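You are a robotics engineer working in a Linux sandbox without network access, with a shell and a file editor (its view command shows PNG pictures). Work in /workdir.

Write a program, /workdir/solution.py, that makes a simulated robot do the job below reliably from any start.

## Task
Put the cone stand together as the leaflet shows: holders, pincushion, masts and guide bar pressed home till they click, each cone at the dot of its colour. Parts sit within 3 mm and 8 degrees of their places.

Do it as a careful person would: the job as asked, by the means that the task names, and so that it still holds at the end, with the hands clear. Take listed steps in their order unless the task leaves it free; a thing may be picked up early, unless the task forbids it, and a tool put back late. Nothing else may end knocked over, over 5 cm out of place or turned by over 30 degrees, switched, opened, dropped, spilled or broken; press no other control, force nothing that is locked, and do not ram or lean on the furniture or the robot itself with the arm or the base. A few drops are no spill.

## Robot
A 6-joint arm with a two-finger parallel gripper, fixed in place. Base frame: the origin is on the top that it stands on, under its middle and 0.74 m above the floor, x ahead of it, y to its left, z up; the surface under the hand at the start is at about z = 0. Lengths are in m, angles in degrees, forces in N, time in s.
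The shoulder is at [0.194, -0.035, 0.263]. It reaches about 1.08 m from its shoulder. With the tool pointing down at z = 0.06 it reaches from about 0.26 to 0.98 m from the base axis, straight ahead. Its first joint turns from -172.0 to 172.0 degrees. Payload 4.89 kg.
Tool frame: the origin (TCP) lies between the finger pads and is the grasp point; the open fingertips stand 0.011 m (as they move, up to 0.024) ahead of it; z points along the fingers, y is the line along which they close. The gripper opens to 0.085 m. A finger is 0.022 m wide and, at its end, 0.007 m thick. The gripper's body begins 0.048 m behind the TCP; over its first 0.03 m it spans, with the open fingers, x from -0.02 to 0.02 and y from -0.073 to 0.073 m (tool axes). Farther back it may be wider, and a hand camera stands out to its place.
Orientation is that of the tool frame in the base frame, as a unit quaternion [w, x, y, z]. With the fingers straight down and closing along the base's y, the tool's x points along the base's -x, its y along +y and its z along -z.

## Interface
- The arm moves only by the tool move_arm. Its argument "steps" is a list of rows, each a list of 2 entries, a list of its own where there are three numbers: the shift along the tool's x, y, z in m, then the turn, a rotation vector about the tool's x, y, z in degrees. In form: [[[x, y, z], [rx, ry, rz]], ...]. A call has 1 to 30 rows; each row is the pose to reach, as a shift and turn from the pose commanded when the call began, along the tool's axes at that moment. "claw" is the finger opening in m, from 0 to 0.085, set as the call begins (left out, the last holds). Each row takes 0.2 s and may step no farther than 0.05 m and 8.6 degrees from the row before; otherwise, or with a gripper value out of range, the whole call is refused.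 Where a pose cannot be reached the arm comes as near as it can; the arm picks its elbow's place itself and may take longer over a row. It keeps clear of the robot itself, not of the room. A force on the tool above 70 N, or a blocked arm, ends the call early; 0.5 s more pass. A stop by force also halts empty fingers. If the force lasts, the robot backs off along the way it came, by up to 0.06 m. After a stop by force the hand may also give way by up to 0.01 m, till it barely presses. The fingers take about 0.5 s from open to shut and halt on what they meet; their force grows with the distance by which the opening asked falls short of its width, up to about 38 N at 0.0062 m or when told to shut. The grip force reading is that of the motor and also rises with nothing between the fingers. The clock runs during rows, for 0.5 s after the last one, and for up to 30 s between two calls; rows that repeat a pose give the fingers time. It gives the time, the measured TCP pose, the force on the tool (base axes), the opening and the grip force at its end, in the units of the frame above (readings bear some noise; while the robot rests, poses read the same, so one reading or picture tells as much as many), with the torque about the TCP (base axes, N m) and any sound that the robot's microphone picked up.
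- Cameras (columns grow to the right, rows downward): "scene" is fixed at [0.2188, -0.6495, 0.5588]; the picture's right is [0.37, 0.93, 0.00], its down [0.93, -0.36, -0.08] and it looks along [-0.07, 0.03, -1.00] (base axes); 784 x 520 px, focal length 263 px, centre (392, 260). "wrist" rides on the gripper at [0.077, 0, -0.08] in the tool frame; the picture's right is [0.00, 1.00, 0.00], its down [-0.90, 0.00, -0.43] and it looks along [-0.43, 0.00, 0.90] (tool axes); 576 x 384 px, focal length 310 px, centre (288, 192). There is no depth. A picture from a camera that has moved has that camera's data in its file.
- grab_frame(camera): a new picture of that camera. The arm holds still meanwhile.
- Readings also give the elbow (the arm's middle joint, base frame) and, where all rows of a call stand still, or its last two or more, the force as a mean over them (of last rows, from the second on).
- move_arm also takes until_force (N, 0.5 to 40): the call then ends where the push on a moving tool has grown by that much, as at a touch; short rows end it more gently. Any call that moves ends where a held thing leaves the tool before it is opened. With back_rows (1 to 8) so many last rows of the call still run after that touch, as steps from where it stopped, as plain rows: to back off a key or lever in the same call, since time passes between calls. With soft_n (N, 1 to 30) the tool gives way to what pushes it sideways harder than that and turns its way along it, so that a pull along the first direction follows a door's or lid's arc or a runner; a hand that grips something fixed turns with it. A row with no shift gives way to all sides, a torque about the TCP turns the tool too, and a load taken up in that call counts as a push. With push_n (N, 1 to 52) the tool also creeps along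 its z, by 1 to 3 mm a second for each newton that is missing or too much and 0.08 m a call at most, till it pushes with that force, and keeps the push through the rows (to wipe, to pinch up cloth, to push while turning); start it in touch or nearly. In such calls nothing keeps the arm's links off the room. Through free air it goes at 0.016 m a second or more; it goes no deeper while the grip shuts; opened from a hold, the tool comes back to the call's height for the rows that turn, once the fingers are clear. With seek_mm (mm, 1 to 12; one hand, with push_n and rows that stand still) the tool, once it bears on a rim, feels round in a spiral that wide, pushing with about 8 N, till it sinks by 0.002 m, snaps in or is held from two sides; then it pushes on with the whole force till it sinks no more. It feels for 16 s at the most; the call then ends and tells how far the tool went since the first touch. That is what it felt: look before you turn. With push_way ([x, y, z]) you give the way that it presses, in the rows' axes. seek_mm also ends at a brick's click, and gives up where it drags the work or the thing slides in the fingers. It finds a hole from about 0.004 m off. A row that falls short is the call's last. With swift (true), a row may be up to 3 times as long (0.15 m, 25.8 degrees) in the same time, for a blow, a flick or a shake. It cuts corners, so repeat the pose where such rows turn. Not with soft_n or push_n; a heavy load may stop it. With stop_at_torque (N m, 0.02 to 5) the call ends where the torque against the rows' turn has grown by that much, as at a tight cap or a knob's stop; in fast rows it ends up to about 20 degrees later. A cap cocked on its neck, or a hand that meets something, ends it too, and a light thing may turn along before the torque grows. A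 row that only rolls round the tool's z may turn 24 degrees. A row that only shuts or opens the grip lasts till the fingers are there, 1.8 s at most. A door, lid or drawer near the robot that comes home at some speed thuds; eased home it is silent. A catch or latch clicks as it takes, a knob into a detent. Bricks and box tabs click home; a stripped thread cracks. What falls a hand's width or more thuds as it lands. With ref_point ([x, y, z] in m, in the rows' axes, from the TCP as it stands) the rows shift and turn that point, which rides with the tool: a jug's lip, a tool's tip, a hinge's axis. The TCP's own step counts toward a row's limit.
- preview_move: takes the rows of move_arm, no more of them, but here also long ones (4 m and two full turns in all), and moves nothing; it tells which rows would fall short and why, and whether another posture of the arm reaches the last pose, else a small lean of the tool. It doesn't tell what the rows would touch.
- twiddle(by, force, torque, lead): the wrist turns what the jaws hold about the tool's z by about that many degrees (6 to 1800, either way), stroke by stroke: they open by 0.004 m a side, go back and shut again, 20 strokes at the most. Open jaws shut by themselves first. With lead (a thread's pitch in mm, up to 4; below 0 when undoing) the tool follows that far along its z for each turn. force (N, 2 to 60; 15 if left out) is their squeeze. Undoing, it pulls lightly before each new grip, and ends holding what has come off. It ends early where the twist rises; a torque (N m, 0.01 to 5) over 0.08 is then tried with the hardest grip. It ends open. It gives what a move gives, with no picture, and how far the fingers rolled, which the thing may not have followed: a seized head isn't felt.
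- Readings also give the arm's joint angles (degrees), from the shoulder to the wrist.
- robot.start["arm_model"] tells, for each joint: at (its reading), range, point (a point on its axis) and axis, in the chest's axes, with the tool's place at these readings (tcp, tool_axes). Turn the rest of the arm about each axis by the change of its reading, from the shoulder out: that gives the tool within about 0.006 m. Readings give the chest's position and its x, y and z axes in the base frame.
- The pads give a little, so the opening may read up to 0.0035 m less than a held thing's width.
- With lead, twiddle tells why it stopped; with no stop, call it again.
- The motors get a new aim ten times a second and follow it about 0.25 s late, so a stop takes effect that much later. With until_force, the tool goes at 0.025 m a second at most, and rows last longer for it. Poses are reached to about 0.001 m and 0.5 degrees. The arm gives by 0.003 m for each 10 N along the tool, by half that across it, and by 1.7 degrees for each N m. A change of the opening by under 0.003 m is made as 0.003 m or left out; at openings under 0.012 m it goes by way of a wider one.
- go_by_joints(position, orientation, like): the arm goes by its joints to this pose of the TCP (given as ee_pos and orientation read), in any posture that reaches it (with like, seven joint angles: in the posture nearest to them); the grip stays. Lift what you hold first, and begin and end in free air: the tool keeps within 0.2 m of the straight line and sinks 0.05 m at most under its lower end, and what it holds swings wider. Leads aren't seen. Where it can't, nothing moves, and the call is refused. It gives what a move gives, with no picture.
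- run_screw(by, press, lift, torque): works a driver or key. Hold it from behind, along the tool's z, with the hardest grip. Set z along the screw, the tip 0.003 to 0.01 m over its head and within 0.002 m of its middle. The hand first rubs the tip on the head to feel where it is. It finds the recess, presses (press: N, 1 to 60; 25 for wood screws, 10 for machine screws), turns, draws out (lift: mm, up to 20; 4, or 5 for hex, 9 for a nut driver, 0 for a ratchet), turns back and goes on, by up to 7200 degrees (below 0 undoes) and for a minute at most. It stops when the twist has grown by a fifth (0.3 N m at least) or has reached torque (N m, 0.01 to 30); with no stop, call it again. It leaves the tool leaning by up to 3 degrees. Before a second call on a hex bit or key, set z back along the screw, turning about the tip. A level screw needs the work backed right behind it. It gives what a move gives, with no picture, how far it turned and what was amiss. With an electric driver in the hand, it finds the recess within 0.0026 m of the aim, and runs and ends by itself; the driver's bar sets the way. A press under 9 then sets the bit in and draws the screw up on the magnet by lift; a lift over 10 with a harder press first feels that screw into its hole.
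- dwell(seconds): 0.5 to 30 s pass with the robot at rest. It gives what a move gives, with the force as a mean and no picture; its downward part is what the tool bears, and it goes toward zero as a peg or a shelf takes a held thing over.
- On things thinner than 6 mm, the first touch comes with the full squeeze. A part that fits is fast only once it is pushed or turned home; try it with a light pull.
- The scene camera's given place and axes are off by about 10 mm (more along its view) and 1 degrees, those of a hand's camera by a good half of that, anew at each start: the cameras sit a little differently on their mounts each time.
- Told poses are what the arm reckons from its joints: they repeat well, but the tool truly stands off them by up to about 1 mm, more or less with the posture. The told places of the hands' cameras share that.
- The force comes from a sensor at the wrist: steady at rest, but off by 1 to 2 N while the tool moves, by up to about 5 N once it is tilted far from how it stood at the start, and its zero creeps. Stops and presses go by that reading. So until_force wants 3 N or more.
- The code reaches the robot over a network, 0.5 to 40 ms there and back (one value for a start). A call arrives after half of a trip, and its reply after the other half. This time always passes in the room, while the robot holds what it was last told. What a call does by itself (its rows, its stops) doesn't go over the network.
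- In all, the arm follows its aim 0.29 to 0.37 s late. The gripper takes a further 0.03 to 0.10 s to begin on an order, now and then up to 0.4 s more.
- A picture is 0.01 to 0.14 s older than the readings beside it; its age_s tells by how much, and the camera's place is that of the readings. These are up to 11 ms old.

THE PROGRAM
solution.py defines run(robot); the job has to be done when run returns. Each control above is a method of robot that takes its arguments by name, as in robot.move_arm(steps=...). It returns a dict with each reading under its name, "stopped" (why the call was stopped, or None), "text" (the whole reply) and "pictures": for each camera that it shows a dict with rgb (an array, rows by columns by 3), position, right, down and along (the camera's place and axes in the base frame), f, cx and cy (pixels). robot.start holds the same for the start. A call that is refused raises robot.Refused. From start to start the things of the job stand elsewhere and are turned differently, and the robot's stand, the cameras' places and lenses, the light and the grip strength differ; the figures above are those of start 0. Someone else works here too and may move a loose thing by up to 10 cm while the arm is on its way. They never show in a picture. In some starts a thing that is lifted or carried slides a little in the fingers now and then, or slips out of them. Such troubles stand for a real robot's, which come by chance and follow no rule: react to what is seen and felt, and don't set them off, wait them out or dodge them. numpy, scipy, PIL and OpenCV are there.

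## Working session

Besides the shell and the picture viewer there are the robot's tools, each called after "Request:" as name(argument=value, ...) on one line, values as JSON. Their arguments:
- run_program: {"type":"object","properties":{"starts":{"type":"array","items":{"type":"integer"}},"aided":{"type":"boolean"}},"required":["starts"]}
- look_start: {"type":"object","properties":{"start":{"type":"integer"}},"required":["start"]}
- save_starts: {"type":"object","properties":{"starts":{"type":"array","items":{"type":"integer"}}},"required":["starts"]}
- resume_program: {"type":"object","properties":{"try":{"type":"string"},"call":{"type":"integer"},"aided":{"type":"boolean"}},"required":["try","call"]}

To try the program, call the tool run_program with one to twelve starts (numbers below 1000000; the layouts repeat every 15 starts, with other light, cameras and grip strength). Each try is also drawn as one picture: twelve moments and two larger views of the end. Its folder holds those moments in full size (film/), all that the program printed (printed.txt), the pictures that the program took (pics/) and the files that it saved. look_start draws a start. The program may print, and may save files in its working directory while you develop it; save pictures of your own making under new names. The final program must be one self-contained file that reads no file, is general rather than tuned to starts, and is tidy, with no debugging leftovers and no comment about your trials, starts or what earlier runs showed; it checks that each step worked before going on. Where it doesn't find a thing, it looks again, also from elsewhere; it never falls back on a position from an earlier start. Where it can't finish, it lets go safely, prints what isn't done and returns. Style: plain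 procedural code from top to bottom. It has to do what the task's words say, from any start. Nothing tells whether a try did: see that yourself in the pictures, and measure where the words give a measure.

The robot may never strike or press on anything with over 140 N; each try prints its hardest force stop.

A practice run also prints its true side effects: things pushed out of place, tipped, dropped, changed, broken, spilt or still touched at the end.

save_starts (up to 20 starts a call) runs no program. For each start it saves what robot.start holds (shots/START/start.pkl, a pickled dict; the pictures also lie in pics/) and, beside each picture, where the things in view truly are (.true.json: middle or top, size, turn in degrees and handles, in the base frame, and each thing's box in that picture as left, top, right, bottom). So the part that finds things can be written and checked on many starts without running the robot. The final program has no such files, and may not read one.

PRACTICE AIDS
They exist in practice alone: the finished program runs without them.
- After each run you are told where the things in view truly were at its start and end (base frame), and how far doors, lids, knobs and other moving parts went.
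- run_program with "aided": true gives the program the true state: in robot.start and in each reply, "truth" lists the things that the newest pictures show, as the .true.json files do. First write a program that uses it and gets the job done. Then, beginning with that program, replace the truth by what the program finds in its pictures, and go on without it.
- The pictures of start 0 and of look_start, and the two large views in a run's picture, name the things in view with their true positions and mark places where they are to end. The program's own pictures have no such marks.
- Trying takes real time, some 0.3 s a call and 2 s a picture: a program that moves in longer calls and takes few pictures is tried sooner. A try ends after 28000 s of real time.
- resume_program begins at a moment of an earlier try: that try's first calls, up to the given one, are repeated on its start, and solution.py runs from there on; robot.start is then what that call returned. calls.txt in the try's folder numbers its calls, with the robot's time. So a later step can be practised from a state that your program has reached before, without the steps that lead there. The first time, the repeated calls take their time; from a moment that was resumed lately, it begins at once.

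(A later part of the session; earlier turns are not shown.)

Request:
run_program(starts=[39,45,46,47,48,51,53,55,56,57,58,59], aided=true)

```text
start 39: the program ran to its end; ended at 834 s after 347 calls; force stops 0; side effects: none; picture: runs/029_start39/film.png
truly, at the start (base frame, m): cone stand base middle [0.203, -0.491, 0.042], turned 95.0 degrees; red overlock cone middle [0.16, -0.717, 0.058], turned 180.0 degrees; yellow overlock cone middle [0.235, -0.813, 0.058], turned 180.0 degrees; green overlock cone middle [0.145, -0.844, 0.058], turned 68.0 degrees; blue overlock cone middle [0.235, -0.717, 0.058], turned 180.0 degrees; cone holder middle [0.36, -0.831, 0.031], turned 180.0 degrees; cone holder middle [0.352, -0.713, 0.024], turned -18.0 degrees; cone holder middle [0.298, -0.831, 0.031], turned 180.0 degrees; cone holder middle [0.298, -0.699, 0.031], turned 180.0 degrees; green lower mast middle [0.251, -0.208, 0.055], turned 165.0 degrees; white upper mast middle [0.282, -0.092, 0.048], turned 165.0 degrees; thread guide bar middle [0.194, -0.131, 0.024], turned 75.0 degrees; pink pincushion middle [0.363, -0.176, 0.03], turned 165.0 degrees; cone stand leaflet middle [0.004, -0.493, 0.133], turned 90.0 degrees; vinyl record middle [-0.223, -1.14, 0.168], turned 180.0 degrees; vinyl record middle [-0.113, -1.14, 0.168], turned 180.0 degrees
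truly, at the end (base frame, m): cone stand base middle [0.205, -0.491, 0.042], turned 95.0 degrees; red overlock cone middle [0.237, -0.592, 0.071], turned -171.0 degrees; yellow overlock cone middle [0.231, -0.523, 0.071], turned 175.0 degrees; green overlock cone middle [0.224, -0.454, 0.071], turned 40.0 degrees; blue overlock cone middle [0.218, -0.386, 0.071], turned 176.0 degrees; cone holder middle [0.224, -0.454, 0.044], turned 174.0 degrees; cone holder middle [0.23, -0.523, 0.044], turned 172.0 degrees; green lower mast middle [0.157, -0.495, 0.074], turned 95.0 degrees; white upper mast middle [0.157, -0.495, 0.152], turned 96.0 degrees; thread guide bar middle [0.157, -0.495, 0.198], turned 95.0 degrees; pink pincushion middle [0.152, -0.395, 0.044], turned 116.0 degrees; cone stand leaflet middle [0.004, -0.493, 0.133], turned 90.0 degrees; cone board middle [0.26, -0.765, 0.005], turned 90.0 degrees; mast board middle [0.281, -0.154, 0.01], turned 75.0 degrees
The cone stand is put together.
calls 347 robot time 834.0 cpu 84

start 45: the program ran to its end; ended at 1690 s after 715 calls; force stops 0; side effects: none; picture: runs/029_start45/film.png
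truly, at the start (base frame, m): cone stand base middle [0.222, -0.48, 0.042], turned -69.0 degrees; red overlock cone middle [0.161, -0.738, 0.058], turned 78.0 degrees; yellow overlock cone middle [0.202, -0.822, 0.058], turned 157.0 degrees; green overlock cone middle [0.049, -0.848, 0.022], turned 93.0 degrees; blue overlock cone middle [0.235, -0.717, 0.058], turned 180.0 degrees; cone holder middle [0.36, -0.831, 0.031], turned -180.0 degrees; cone holder middle [0.36, -0.699, 0.031], turned 180.0 degrees; cone holder middle [0.3, -0.857, 0.024], turned 61.0 degrees; cone holder middle [0.31, -0.746, 0.024], turned 80.0 degrees; green lower mast middle [0.247, -0.201, 0.055], turned 163.0 degrees; white upper mast middle [0.283, -0.087, 0.048], turned 163.0 degrees; thread guide bar middle [0.194, -0.122, 0.024], turned 73.0 degrees; pink pincushion middle [0.361, -0.174, 0.03], turned 163.0 degrees; mast board middle [0.28, -0.149, 0.01], turned 73.0 degrees
truly, at the end (base frame, m): cone stand base middle [0.221, -0.48, 0.042], turned -69.0 degrees; red overlock cone middle [0.164, -0.391, 0.071], turned 70.0 degrees; yellow overlock cone middle [0.188, -0.456, 0.071], turned 170.0 degrees; green overlock cone middle [0.213, -0.52, 0.071], turned -67.0 degrees; blue overlock cone middle [0.237, -0.584, 0.071], turned -172.0 degrees; cone holder middle [0.238, -0.584, 0.045], turned 176.0 degrees; green lower mast middle [0.266, -0.463, 0.074], turned -69.0 degrees; white upper mast middle [0.266, -0.463, 0.152], turned -69.0 degrees; thread guide bar middle [0.49, -0.411, 0.018], turned 60.0 degrees; pink pincushion middle [0.298, -0.557, 0.044], turned 156.0 degrees; mast board middle [0.279, -0.149, 0.01], turned 73.0 degrees
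Trying again: the red cone slipped out of the fingers.
Trying again: the fingers missed the guide bar.
Trying again: the fingers missed the guide bar.
Trying again: the guide bar slipped out of the fingers.
Trying again: the guide bar slipped out of the fingers.
Trying again: the guide bar could not be gripped where it was.
Trying again: the guide bar could not be gripped where it was.
Trying again: the guide bar could not be gripped where it was.
Trying again: the guide bar could not be gripped where it was.
Trying again: the guide bar could not be gripped where it was.
Trying again: the guide bar could not be gripped where it was.
Not done: guide bar.
calls 715 robot time 1690.3 cpu 285

start 46: the program ran to its end; ended at 1048 s after 476 calls; force stops 0; side effects: none; picture: runs/029_start46/film.png
truly, at the start (base frame, m): cone stand base middle [0.47, 0.228, 0.042], turned -128.0 degrees; red overlock cone middle [0.233, 0.39, 0.058], turned 90.0 degrees; yellow overlock cone middle [0.152, 0.312, 0.058], turned -16.0 degrees; green overlock cone middle [0.137, 0.39, 0.058], turned 90.0 degrees; blue overlock cone middle [0.265, 0.303, 0.058], turned -81.0 degrees; cone holder middle [0.057, 0.202, 0.018], turned -141.0 degrees; cone holder middle [0.281, 0.205, 0.024], turned 120.0 degrees; cone holder middle [0.013, 0.268, 0.015], turned 29.0 degrees; cone holder middle [0.174, 0.232, 0.024], turned 141.0 degrees; green lower mast middle [0.717, 0.319, 0.055], turned 95.0 degrees; white upper mast middle [0.837, 0.329, 0.048], turned 95.0 degrees; thread guide bar middle [0.77, 0.399, 0.024], turned 5.0 degrees; pink pincushion middle [0.736, 0.118, 0.021], turned -136.0 degrees; cone board middle [0.185, 0.29, 0.005], turned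 0.0 degrees; mast board middle [0.778, 0.309, 0.01], turned 5.0 degrees; cone stand leaflet middle [0.407, 0.555, 0.133], turned -4.0 degrees
truly, at the end (base frame, m): cone stand base middle [0.47, 0.227, 0.042], turned -128.0 degrees; red overlock cone middle [0.516, 0.323, 0.071], turned 56.0 degrees; yellow overlock cone middle [0.473, 0.268, 0.071], turned -52.0 degrees; green overlock cone middle [0.432, 0.213, 0.071], turned -3.0 degrees; blue overlock cone middle [0.389, 0.16, 0.071], turned -138.0 degrees; green lower mast middle [0.508, 0.198, 0.074], turned 52.0 degrees; white upper mast middle [0.508, 0.198, 0.152], turned 52.0 degrees; thread guide bar middle [0.508, 0.198, 0.198], turned 52.0 degrees; pink pincushion middle [0.443, 0.122, 0.044], turned -142.0 degrees; cone stand leaflet middle [0.407, 0.555, 0.133], turned -4.0 degrees; cone board middle [0.185, 0.29, 0.005], turned 0.0 degrees; mast board middle [0.778, 0.309, 0.01], turned 5.0 degrees
Trying again: the arm was stopped: stopped in row 6: the arm was blocked; the commanded pose is now the measured one.
The cone stand is put together.
calls 476 robot time 1048.1 cpu 113

start 47: the program ran to its end; ended at 818 s after 361 calls; force stops 0; side effects: none; picture: runs/029_start47/film.png
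truly, at the start (base frame, m): cone stand base middle [0.312, -0.48, 0.042], turned -40.0 degrees; red overlock cone middle [0.16, -0.717, 0.058], turned 180.0 degrees; yellow overlock cone middle [0.235, -0.813, 0.058], turned 180.0 degrees; green overlock cone middle [0.16, -0.813, 0.058], turned 180.0 degrees; blue overlock cone middle [0.233, -0.693, 0.058], turned -93.0 degrees; cone holder middle [0.357, -0.819, 0.024], turned 54.0 degrees; cone holder middle [0.354, -0.75, 0.024], turned 134.0 degrees; cone holder middle [0.298, -0.831, 0.031], turned 180.0 degrees; cone holder middle [0.298, -0.699, 0.031], turned 180.0 degrees; green lower mast middle [0.23, -0.257, 0.055], turned 175.0 degrees; white upper mast middle [0.24, -0.138, 0.048], turned 175.0 degrees; thread guide bar middle [0.16, -0.191, 0.024], turned 85.0 degrees; pink pincushion middle [0.436, -0.211, 0.021], turned -105.0 degrees; cone stand leaflet middle [-0.015, -0.48, 0.133], turned 90.0 degrees; vinyl record middle [-0.113, -1.14, 0.168], turned 180.0 degrees; vinyl record middle [-0.058, -1.14, 0.168], turned 180.0 degrees
truly, at the end (base frame, m): cone stand base middle [0.312, -0.48, 0.042], turned -40.0 degrees; red overlock cone middle [0.219, -0.431, 0.071], turned -179.0 degrees; yellow overlock cone middle [0.272, -0.475, 0.071], turned -174.0 degrees; green overlock cone middle [0.325, -0.519, 0.071], turned 161.0 degrees; blue overlock cone middle [0.378, -0.563, 0.071], turned -84.0 degrees; cone holder middle [0.378, -0.563, 0.044], turned -158.0 degrees; green lower mast middle [0.343, -0.443, 0.074], turned 140.0 degrees; white upper mast middle [0.343, -0.443, 0.152], turned 140.0 degrees; thread guide bar middle [0.343, -0.443, 0.198], turned 140.0 degrees; pink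 pincushion middle [0.417, -0.51, 0.044], turned -132.0 degrees; cone board middle [0.26, -0.765, 0.005], turned 90.0 degrees; cone stand leaflet middle [-0.015, -0.48, 0.133], turned 90.0 degrees; mast board middle [0.25, -0.199, 0.01], turned 85.0 degrees
The cone stand is put together.
calls 361 robot time 818.3 cpu 87

start 48: the program ran to its end; ended at 867 s after 380 calls; force stops 0; side effects: none; picture: runs/029_start48/film.png
truly, at the start (base frame, m): cone stand base middle [0.334, -0.473, 0.042], turned 142.0 degrees; red overlock cone middle [0.16, -0.717, 0.058], turned 180.0 degrees; yellow overlock cone middle [0.198, -0.94, 0.022], turned -2.0 degrees; green overlock cone middle [0.145, -0.793, 0.058], turned -31.0 degrees; blue overlock cone middle [0.235, -0.717, 0.058], turned 180.0 degrees; cone holder middle [0.36, -0.831, 0.031], turned 180.0 degrees; cone holder middle [0.36, -0.699, 0.031], turned 180.0 degrees; cone holder middle [0.298, -0.831, 0.031], turned 180.0 degrees; cone holder middle [0.316, -0.757, 0.024], turned -97.0 degrees; green lower mast middle [0.239, -0.23, 0.055], turned 179.0 degrees; white upper mast middle [0.241, -0.111, 0.048], turned 179.0 degrees; thread guide bar middle [0.165, -0.169, 0.024], turned 89.0 degrees; pink pincushion middle [0.427, -0.203, 0.021], turned 130.0 degrees; mast board middle [0.255, -0.171, 0.01], turned 89.0 degrees; cone stand leaflet middle [-0.016, -0.514, 0.133], turned 89.0 degrees
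truly, at the end (base frame, m): cone stand base middle [0.334, -0.473, 0.042], turned 142.0 degrees; red overlock cone middle [0.429, -0.519, 0.071], turned -161.0 degrees; yellow overlock cone middle [0.375, -0.477, 0.071], turned 150.0 degrees; green overlock cone middle [0.32, -0.435, 0.071], turned -15.0 degrees; blue overlock cone middle [0.265, -0.392, 0.071], turned 168.0 degrees; cone holder middle [0.43, -0.519, 0.044], turned -168.0 degrees; cone holder middle [0.32, -0.434, 0.044], turned -175.0 degrees; cone holder middle [0.375, -0.476, 0.044], turned -168.0 degrees; green lower mast middle [0.305, -0.511, 0.074], turned 142.0 degrees; white upper mast middle [0.305, -0.511, 0.152], turned 142.0 degrees; thread guide bar middle [0.305, -0.511, 0.198], turned 142.0 degrees; pink pincushion middle [0.228, -0.447, 0.044], turned 78.0 degrees; cone stand leaflet middle [-0.016, -0.514, 0.133], turned 89.0 degrees; cone board middle [0.26, -0.765, 0.005], turned 90.0 degrees; mast board middle [0.255, -0.171, 0.01], turned 89.0 degrees
The cone stand is put together.
calls 380 robot time 866.8 cpu 87

start 51: the program ran to its end; ended at 1103 s after 473 calls; force stops 0; side effects: none; picture: runs/029_start51/film.png
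truly, at the start (base frame, m): cone stand base middle [0.301, -0.475, 0.042], turned -148.0 degrees; red overlock cone middle [0.16, -0.717, 0.058], turned 180.0 degrees; yellow overlock cone middle [0.235, -0.813, 0.058], turned 180.0 degrees; green overlock cone middle [0.091, -0.918, 0.022], turned -12.0 degrees; blue overlock cone middle [0.235, -0.717, 0.058], turned 180.0 degrees; cone holder middle [0.355, -0.864, 0.024], turned 164.0 degrees; cone holder middle [0.351, -0.731, 0.024], turned 157.0 degrees; cone holder middle [0.298, -0.831, 0.031], turned 180.0 degrees; cone holder middle [0.298, -0.699, 0.031], turned 180.0 degrees; green lower mast middle [0.252, -0.25, 0.055], turned 176.0 degrees; white upper mast middle [0.26, -0.13, 0.048], turned 176.0 degrees; thread guide bar middle [0.182, -0.185, 0.024], turned 86.0 degrees; pink pincushion middle [0.497, -0.223, 0.02], turned 73.0 degrees; cone stand leaflet middle [-0.015, -0.48, 0.133], turned 90.0 degrees; cone board middle [0.26, -0.765, 0.005], turned 90.0 degrees
truly, at the end (base frame, m): cone stand base middle [0.301, -0.475, 0.042], turned -148.0 degrees; red overlock cone middle [0.378, -0.401, 0.071], turned -156.0 degrees; yellow overlock cone middle [0.319, -0.438, 0.071], turned 152.0 degrees; green overlock cone middle [0.261, -0.475, 0.071], turned 55.0 degrees; blue overlock cone middle [0.202, -0.511, 0.071], turned -178.0 degrees; cone holder middle [0.378, -0.402, 0.044], turned -89.0 degrees; cone holder middle [0.319, -0.438, 0.044], turned 63.0 degrees; cone holder middle [0.26, -0.475, 0.044], turned 175.0 degrees; green lower mast middle [0.327, -0.516, 0.074], turned -148.0 degrees; white upper mast middle [0.327, -0.516, 0.152], turned -148.0 degrees; thread guide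 bar middle [0.327, -0.516, 0.198], turned 32.0 degrees; pink pincushion middle [0.24, -0.565, 0.044], turned 174.0 degrees; cone stand leaflet middle [-0.015, -0.48, 0.133], turned 90.0 degrees; mast board middle [0.271, -0.191, 0.01], turned 86.0 degrees; cone board middle [0.26, -0.765, 0.005], turned 90.0 degrees
Trying again: the fingers missed the holder.
Trying again: the holder slipped out of the fingers.
The cone stand is put together.
calls 473 robot time 1102.8 cpu 121

start 53: the program ran to its end; ended at 1125 s after 483 calls; force stops 0; side effects: none; picture: runs/029_start53/film.png
truly, at the start (base frame, m): cone stand base middle [0.203, -0.47, 0.042], turned 97.0 degrees; red overlock cone middle [0.16, -0.717, 0.058], turned 180.0 degrees; yellow overlock cone middle [0.21, -0.844, 0.058], turned 20.0 degrees; green overlock cone middle [0.128, -0.806, 0.058], turned -99.0 degrees; blue overlock cone middle [0.235, -0.717, 0.058], turned 180.0 degrees; cone holder middle [0.362, -0.859, 0.024], turned 36.0 degrees; cone holder middle [0.386, -0.664, 0.024], turned 115.0 degrees; cone holder middle [0.297, -0.837, 0.024], turned 69.0 degrees; cone holder middle [0.308, -0.72, 0.024], turned -139.0 degrees; green lower mast middle [0.238, -0.253, 0.055], turned -179.0 degrees; white upper mast middle [0.236, -0.133, 0.048], turned -179.0 degrees; thread guide bar middle [0.162, -0.194, 0.024], turned 91.0 degrees; pink pincushion middle [0.434, -0.204, 0.021], turned 167.0 degrees; cone stand leaflet middle [-0.018, -0.478, 0.133], turned 91.0 degrees; cone board middle [0.26, -0.765, 0.005], turned 90.0 degrees
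truly, at the end (base frame, m): cone stand base middle [0.203, -0.469, 0.042], turned 96.0 degrees; red overlock cone middle [0.237, -0.57, 0.071], turned -178.0 degrees; yellow overlock cone middle [0.229, -0.501, 0.071], turned 22.0 degrees; green overlock cone middle [0.221, -0.432, 0.071], turned -58.0 degrees; blue overlock cone middle [0.213, -0.364, 0.071], turned 170.0 degrees; cone holder middle [0.236, -0.57, 0.044], turned -166.0 degrees; cone holder middle [0.221, -0.433, 0.044], turned 36.0 degrees; cone holder middle [0.229, -0.501, 0.045], turned -130.0 degrees; green lower mast middle [0.155, -0.475, 0.074], turned 96.0 degrees; white upper mast middle [0.155, -0.475, 0.152], turned 96.0 degrees; thread guide bar middle [0.155, -0.475, 0.198], turned 96.0 degrees; pink pincushion middle [0.148, -0.375, 0.044], turned 93.0 degrees; cone stand leaflet middle [-0.018, -0.478, 0.133], turned 91.0 degrees; mast board middle [0.252, -0.193, 0.01], turned 91.0 degrees; cone board middle [0.26, -0.765, 0.005], turned 90.0 degrees
Trying again: the arm was stopped: out of reach.
The cone stand is put together.
calls 483 robot time 1124.6 cpu 119

start 55: the program ran to its end; ended at 908 s after 413 calls; force stops 0; side effects: none; picture: runs/029_start55/film.png
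truly, at the start (base frame, m): cone stand base middle [0.303, -0.422, 0.042], turned -6.0 degrees; red overlock cone middle [0.16, -0.717, 0.058], turned 180.0 degrees; yellow overlock cone middle [0.235, -0.813, 0.058], turned 180.0 degrees; green overlock cone middle [0.077, -0.923, 0.021], turned -66.0 degrees; blue overlock cone middle [0.235, -0.717, 0.058], turned 180.0 degrees; cone holder middle [0.36, -0.831, 0.031], turned 180.0 degrees; cone holder middle [0.36, -0.699, 0.031], turned 180.0 degrees; cone holder middle [0.293, -0.887, 0.019], turned -82.0 degrees; cone holder middle [0.298, -0.699, 0.031], turned 180.0 degrees; green lower mast middle [0.245, -0.255, 0.055], turned -180.0 degrees; white upper mast middle [0.245, -0.135, 0.048], turned -180.0 degrees; thread guide bar middle [0.17, -0.195, 0.024], turned 90.0 degrees; pink pincushion middle [0.345, -0.195, 0.03], turned -180.0 degrees; mast board middle [0.26, -0.195, 0.01], turned 90.0 degrees
truly, at the end (base frame, m): cone stand base middle [0.303, -0.423, 0.042], turned -6.0 degrees; red overlock cone middle [0.198, -0.434, 0.071], turned -173.0 degrees; yellow overlock cone middle [0.266, -0.441, 0.071], turned -173.0 degrees; green overlock cone middle [0.335, -0.448, 0.071], turned 11.0 degrees; blue overlock cone middle [0.404, -0.455, 0.071], turned -149.0 degrees; cone holder middle [0.266, -0.441, 0.044], turned -175.0 degrees; cone holder middle [0.198, -0.434, 0.044], turned -103.0 degrees; cone holder middle [0.335, -0.448, 0.044], turned -172.0 degrees; thread guide bar middle [0.308, -0.375, 0.198], turned 174.0 degrees; pink pincushion middle [0.407, -0.389, 0.044], turned -171.0 degrees; cone stand leaflet middle [-0.015, -0.48, 0.133], turned 90.0 degrees; mast board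 middle [0.26, -0.195, 0.01], turned 90.0 degrees
Trying again: the green cone slipped out of the fingers.
The cone stand is put together.
calls 413 robot time 908.0 cpu 102

start 56: the program ran to its end; ended at 943 s after 411 calls; force stops 0; side effects: none; picture: runs/029_start56/film.png
truly, at the start (base frame, m): cone stand base middle [0.427, 0.245, 0.042], turned -77.0 degrees; red overlock cone middle [0.233, 0.39, 0.058], turned 90.0 degrees; yellow overlock cone middle [0.137, 0.315, 0.058], turned 90.0 degrees; green overlock cone middle [0.133, 0.406, 0.058], turned -108.0 degrees; blue overlock cone middle [0.233, 0.315, 0.058], turned 90.0 degrees; cone holder middle [0.119, 0.19, 0.031], turned 90.0 degrees; cone holder middle [0.283, 0.173, 0.024], turned -57.0 degrees; cone holder middle [0.119, 0.252, 0.031], turned 90.0 degrees; cone holder middle [0.22, 0.242, 0.024], turned -1.0 degrees; green lower mast middle [0.733, 0.313, 0.055], turned 96.0 degrees; white upper mast middle [0.852, 0.325, 0.048], turned 96.0 degrees; thread guide bar middle [0.785, 0.394, 0.024], turned 6.0 degrees; pink pincushion middle [0.789, 0.113, 0.021], turned 91.0 degrees
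truly, at the end (base frame, m): cone stand base middle [0.427, 0.245, 0.042], turned -77.0 degrees; red overlock cone middle [0.381, 0.341, 0.071], turned 65.0 degrees; yellow overlock cone middle [0.397, 0.274, 0.071], turned 54.0 degrees; green overlock cone middle [0.413, 0.207, 0.071], turned -153.0 degrees; blue overlock cone middle [0.429, 0.14, 0.071], turned 60.0 degrees; green lower mast middle [0.473, 0.256, 0.074], turned 103.0 degrees; white upper mast middle [0.473, 0.256, 0.152], turned 103.0 degrees; thread guide bar middle [0.473, 0.256, 0.198], turned -77.0 degrees; pink pincushion middle [0.492, 0.158, 0.044], turned 85.0 degrees; cone board middle [0.185, 0.29, 0.005], turned 0.0 degrees; cone stand leaflet middle [0.45, 0.567, 0.133], turned 1.0 degrees
Trying again: the pincushion slipped out of the fingers.
The cone stand is put together.
calls 411 robot time 942.9 cpu 102

start 57: the program ran to its end; ended at 880 s after 395 calls; force stops 0; side effects: none; picture: runs/029_start57/film.png
truly, at the start (base frame, m): cone stand base middle [0.276, -0.473, 0.042], turned 85.0 degrees; red overlock cone middle [0.158, -0.686, 0.058], turned 81.0 degrees; yellow overlock cone middle [0.235, -0.813, 0.058], turned -180.0 degrees; green overlock cone middle [0.162, -0.832, 0.058], turned -65.0 degrees; blue overlock cone middle [0.235, -0.696, 0.058], turned -168.0 degrees; cone holder middle [0.36, -0.831, 0.031], turned -180.0 degrees; cone holder middle [0.372, -0.675, 0.024], turned 92.0 degrees; cone holder middle [0.3, -0.857, 0.024], turned 31.0 degrees; cone holder middle [0.314, -0.752, 0.024], turned 62.0 degrees; green lower mast middle [0.232, -0.225, 0.055], turned -180.0 degrees; white upper mast middle [0.231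, -0.105, 0.048], turned -180.0 degrees; thread guide bar middle [0.157, -0.165, 0.024], turned 90.0 degrees; pink pincushion middle [0.425, -0.176, 0.021], turned 93.0 degrees; cone stand leaflet middle [-0.015, -0.48, 0.133], turned 90.0 degrees
truly, at the end (base frame, m): cone stand base middle [0.276, -0.474, 0.042], turned 85.0 degrees; red overlock cone middle [0.29, -0.579, 0.071], turned 126.0 degrees; yellow overlock cone middle [0.295, -0.51, 0.071], turned -178.0 degrees; green overlock cone middle [0.3, -0.441, 0.071], turned -60.0 degrees; blue overlock cone middle [0.306, -0.373, 0.071], turned -128.0 degrees; cone holder middle [0.289, -0.579, 0.044], turned 175.0 degrees; cone holder middle [0.301, -0.441, 0.044], turned -121.0 degrees; cone holder middle [0.295, -0.51, 0.044], turned -142.0 degrees; green lower mast middle [0.228, -0.47, 0.074], turned 85.0 degrees; white upper mast middle [0.228, -0.47, 0.152], turned -94.0 degrees; thread guide bar middle [0.228, -0.47, 0.198], turned 85.0 degrees; pink pincushion middle [0.24, -0.37, 0.044], turned 57.0 degrees; cone stand leaflet middle [-0.015, -0.48, 0.133], turned 90.0 degrees; mast board middle [0.247, -0.165, 0.01], turned 90.0 degrees; cone board middle [0.26, -0.765, 0.005], turned 90.0 degrees
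Trying again: the red cone is not where it was.
The cone stand is put together.
calls 395 robot time 880.0 cpu 100

start 58: the program ran to its end; ended at 1143 s after 489 calls; force stops 0; side effects: none; picture: runs/029_start58/film.png
truly, at the start (base frame, m): cone stand base middle [0.34, -0.44, 0.042], turned 170.0 degrees; red overlock cone middle [0.16, -0.717, 0.058], turned 180.0 degrees; yellow overlock cone middle [0.224, -0.947, 0.022], turned -153.0 degrees; green overlock cone middle [0.145, -0.835, 0.058], turned 140.0 degrees; blue overlock cone middle [0.235, -0.717, 0.058], turned 180.0 degrees; cone holder middle [0.36, -0.831, 0.031], turned 180.0 degrees; cone holder middle [0.361, -0.668, 0.024], turned -150.0 degrees; cone holder middle [0.282, -0.959, 0.015], turned 69.0 degrees; cone holder middle [0.325, -0.753, 0.024], turned -4.0 degrees; green lower mast middle [0.245, -0.254, 0.055], turned 180.0 degrees; white upper mast middle [0.245, -0.134, 0.048], turned 180.0 degrees; thread guide bar middle [0.17, -0.194, 0.024], turned 90.0 degrees; pink pincushion middle [0.432, -0.223, 0.021], turned -145.0 degrees; cone stand leaflet middle [-0.019, -0.492, 0.133], turned 90.0 degrees; vinyl record middle [-0.112, -1.14, 0.168], turned -180.0 degrees; vinyl record middle [-0.222, -1.14, 0.168], turned -180.0 degrees
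truly, at the end (base frame, m): cone stand base middle [0.34, -0.44, 0.042], turned 170.0 degrees; red overlock cone middle [0.446, -0.436, 0.071], turned -142.0 degrees; yellow overlock cone middle [0.377, -0.424, 0.071], turned 156.0 degrees; green overlock cone middle [0.31, -0.413, 0.071], turned 149.0 degrees; blue overlock cone middle [0.242, -0.401, 0.071], turned -177.0 degrees; green lower mast middle [0.332, -0.487, 0.074], turned 170.0 degrees; white upper mast middle [0.332, -0.487, 0.152], turned 170.0 degrees; thread guide bar middle [0.332, -0.487, 0.198], turned -10.0 degrees; pink pincushion middle [0.234, -0.467, 0.044], turned 178.0 degrees
Trying again: the yellow cone slipped round in the fingers.
The cone stand is put together.
calls 489 robot time 1142.9 cpu 124

start 59: the program ran to its end; ended at 1067 s after 470 calls; force stops 0; side effects: none; picture: runs/029_start59/film.png
truly, at the start (base frame, m): cone stand base middle [0.312, -0.474, 0.042], turned 175.0 degrees; red overlock cone middle [0.16, -0.717, 0.058], turned 180.0 degrees; yellow overlock cone middle [0.235, -0.813, 0.058], turned 180.0 degrees; green overlock cone middle [0.062, -0.814, 0.022], turned -90.0 degrees; blue overlock cone middle [0.164, -0.596, 0.022], turned -164.0 degrees; cone holder middle [0.36, -0.831, 0.031], turned 180.0 degrees; cone holder middle [0.369, -0.674, 0.024], turned -146.0 degrees; cone holder middle [0.31, -0.823, 0.024], turned -1.0 degrees; cone holder middle [0.273, -0.74, 0.024], turned -154.0 degrees; green lower mast middle [0.257, -0.226, 0.055], turned -177.0 degrees; white upper mast middle [0.251, -0.106, 0.048], turned -177.0 degrees; thread guide bar middle [0.179, -0.17, 0.024], turned 93.0 degrees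; pink pincushion middle [0.47, -0.145, 0.021], turned 114.0 degrees; mast board middle [0.269, -0.166, 0.01], turned 93.0 degrees
truly, at the end (base frame, m): cone stand base middle [0.312, -0.474, 0.042], turned 175.0 degrees; red overlock cone middle [0.417, -0.461, 0.071], turned -153.0 degrees; yellow overlock cone middle [0.348, -0.455, 0.071], turned 154.0 degrees; green overlock cone middle [0.279, -0.45, 0.071], turned 92.0 degrees; blue overlock cone middle [0.21, -0.444, 0.071], turned 15.0 degrees; cone holder middle [0.21, -0.444, 0.044], turned -114.0 degrees; green lower mast middle [0.308, -0.522, 0.074], turned 175.0 degrees; white upper mast middle [0.308, -0.522, 0.152], turned 175.0 degrees; thread guide bar middle [0.308, -0.522, 0.198], turned -5.0 degrees; pink pincushion middle [0.208, -0.51, 0.044], turned -76.0 degrees; cone stand leaflet middle [-0.013, -0.502, 0.133], turned 92.0 degrees; cone board middle [0.26, -0.765, 0.005], turned 90.0 degrees; mast board middle [0.269, -0.166, 0.01], turned 93.0 degrees
Trying again: the pincushion cannot be left anywhere as it is held.
The cone stand is put together.
calls 470 robot time 1067.2 cpu 119
```

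```bash
cd /workdir; ls; ls dev; ls runs | tail -20; wc -l dev/m*.py; cat dev/build.sh; cat dev/lg.sh
```

```text
__pycache__
dev
final.py
pics
runs
shots
solution.py
start0
tmp
ba.py
build.sh
crops.py
d6.py
dbg.py
e1.py
e2.py
e3.py
e4.py
e5.py
e6.py
fk.py
label.py
ld.py
lg.sh
lib0.py
m1_geom.py
m2_shapes.py
m3_arm.py
m4_vision.py
m5_look.py
m6_plan.py
m7_handle.py
m8_job.py
meas.py
mkres.py
mont.py
old13
old17
old20
old_m2.py
old_m3.py
only_learn.py
p1.py
p2.py
p3.py
p4.py
p5.py
p6.py
p7.py
p8.py
p9.py
q1.py
q2.py
sc.py
sc2.py
sfm.py
t0.py
t1.py
t10.py
t2.py
t3.py
t4.py
t5.py
t6.py
t7.py
t8.py
t9.py
v1.py
vt.py
vz.py
x1.py
x2.py
025_start43
026_start28
026_start33
026_start36
026_start39
026_start41
026_start44
028_start15
029_start39
029_start45
029_start46
029_start47
029_start48
029_start51
029_start53
029_start55
029_start56
029_start57
029_start58
029_start59
   86 dev/m1_geom.py
  174 dev/m2_shapes.py
  306 dev/m3_arm.py
  363 dev/m4_vision.py
  272 dev/m5_look.py
  164 dev/m6_plan.py
  222 dev/m7_handle.py
  128 dev/m8_job.py
   30 dev/meas.py
   14 dev/mkres.py
    9 dev/mont.py
 1768 total
#!/bin/bash
cd /workdir/dev
cat m[1-8]_*.py > /workdir/final.py
if [ "$1" = final ]; then cp /workdir/final.py /workdir/solution.py; else cat /workdir/final.py dbg.py $1 > /workdir/solution.py; fi
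python3 -m py_compile /workdir/solution.py && wc -l /workdir/solution.py
#!/bin/bash
# lg.sh run from to
sed -E "s/np.int64//; s/, 'push_way': [^}]*//; s/ +/ /g" /workdir/runs/$1/log.txt | grep -v "^ [0-9]* [0-9]* \. {'claw': 0.0[0-9]*} [^a-z]*F [^a-z]*w [0-9.]*$" | awk -v a=${2:-0} -v b=${3:-99999} '$1+0>=a && $1+0<=b' | cut -c1-${4:-190}
```

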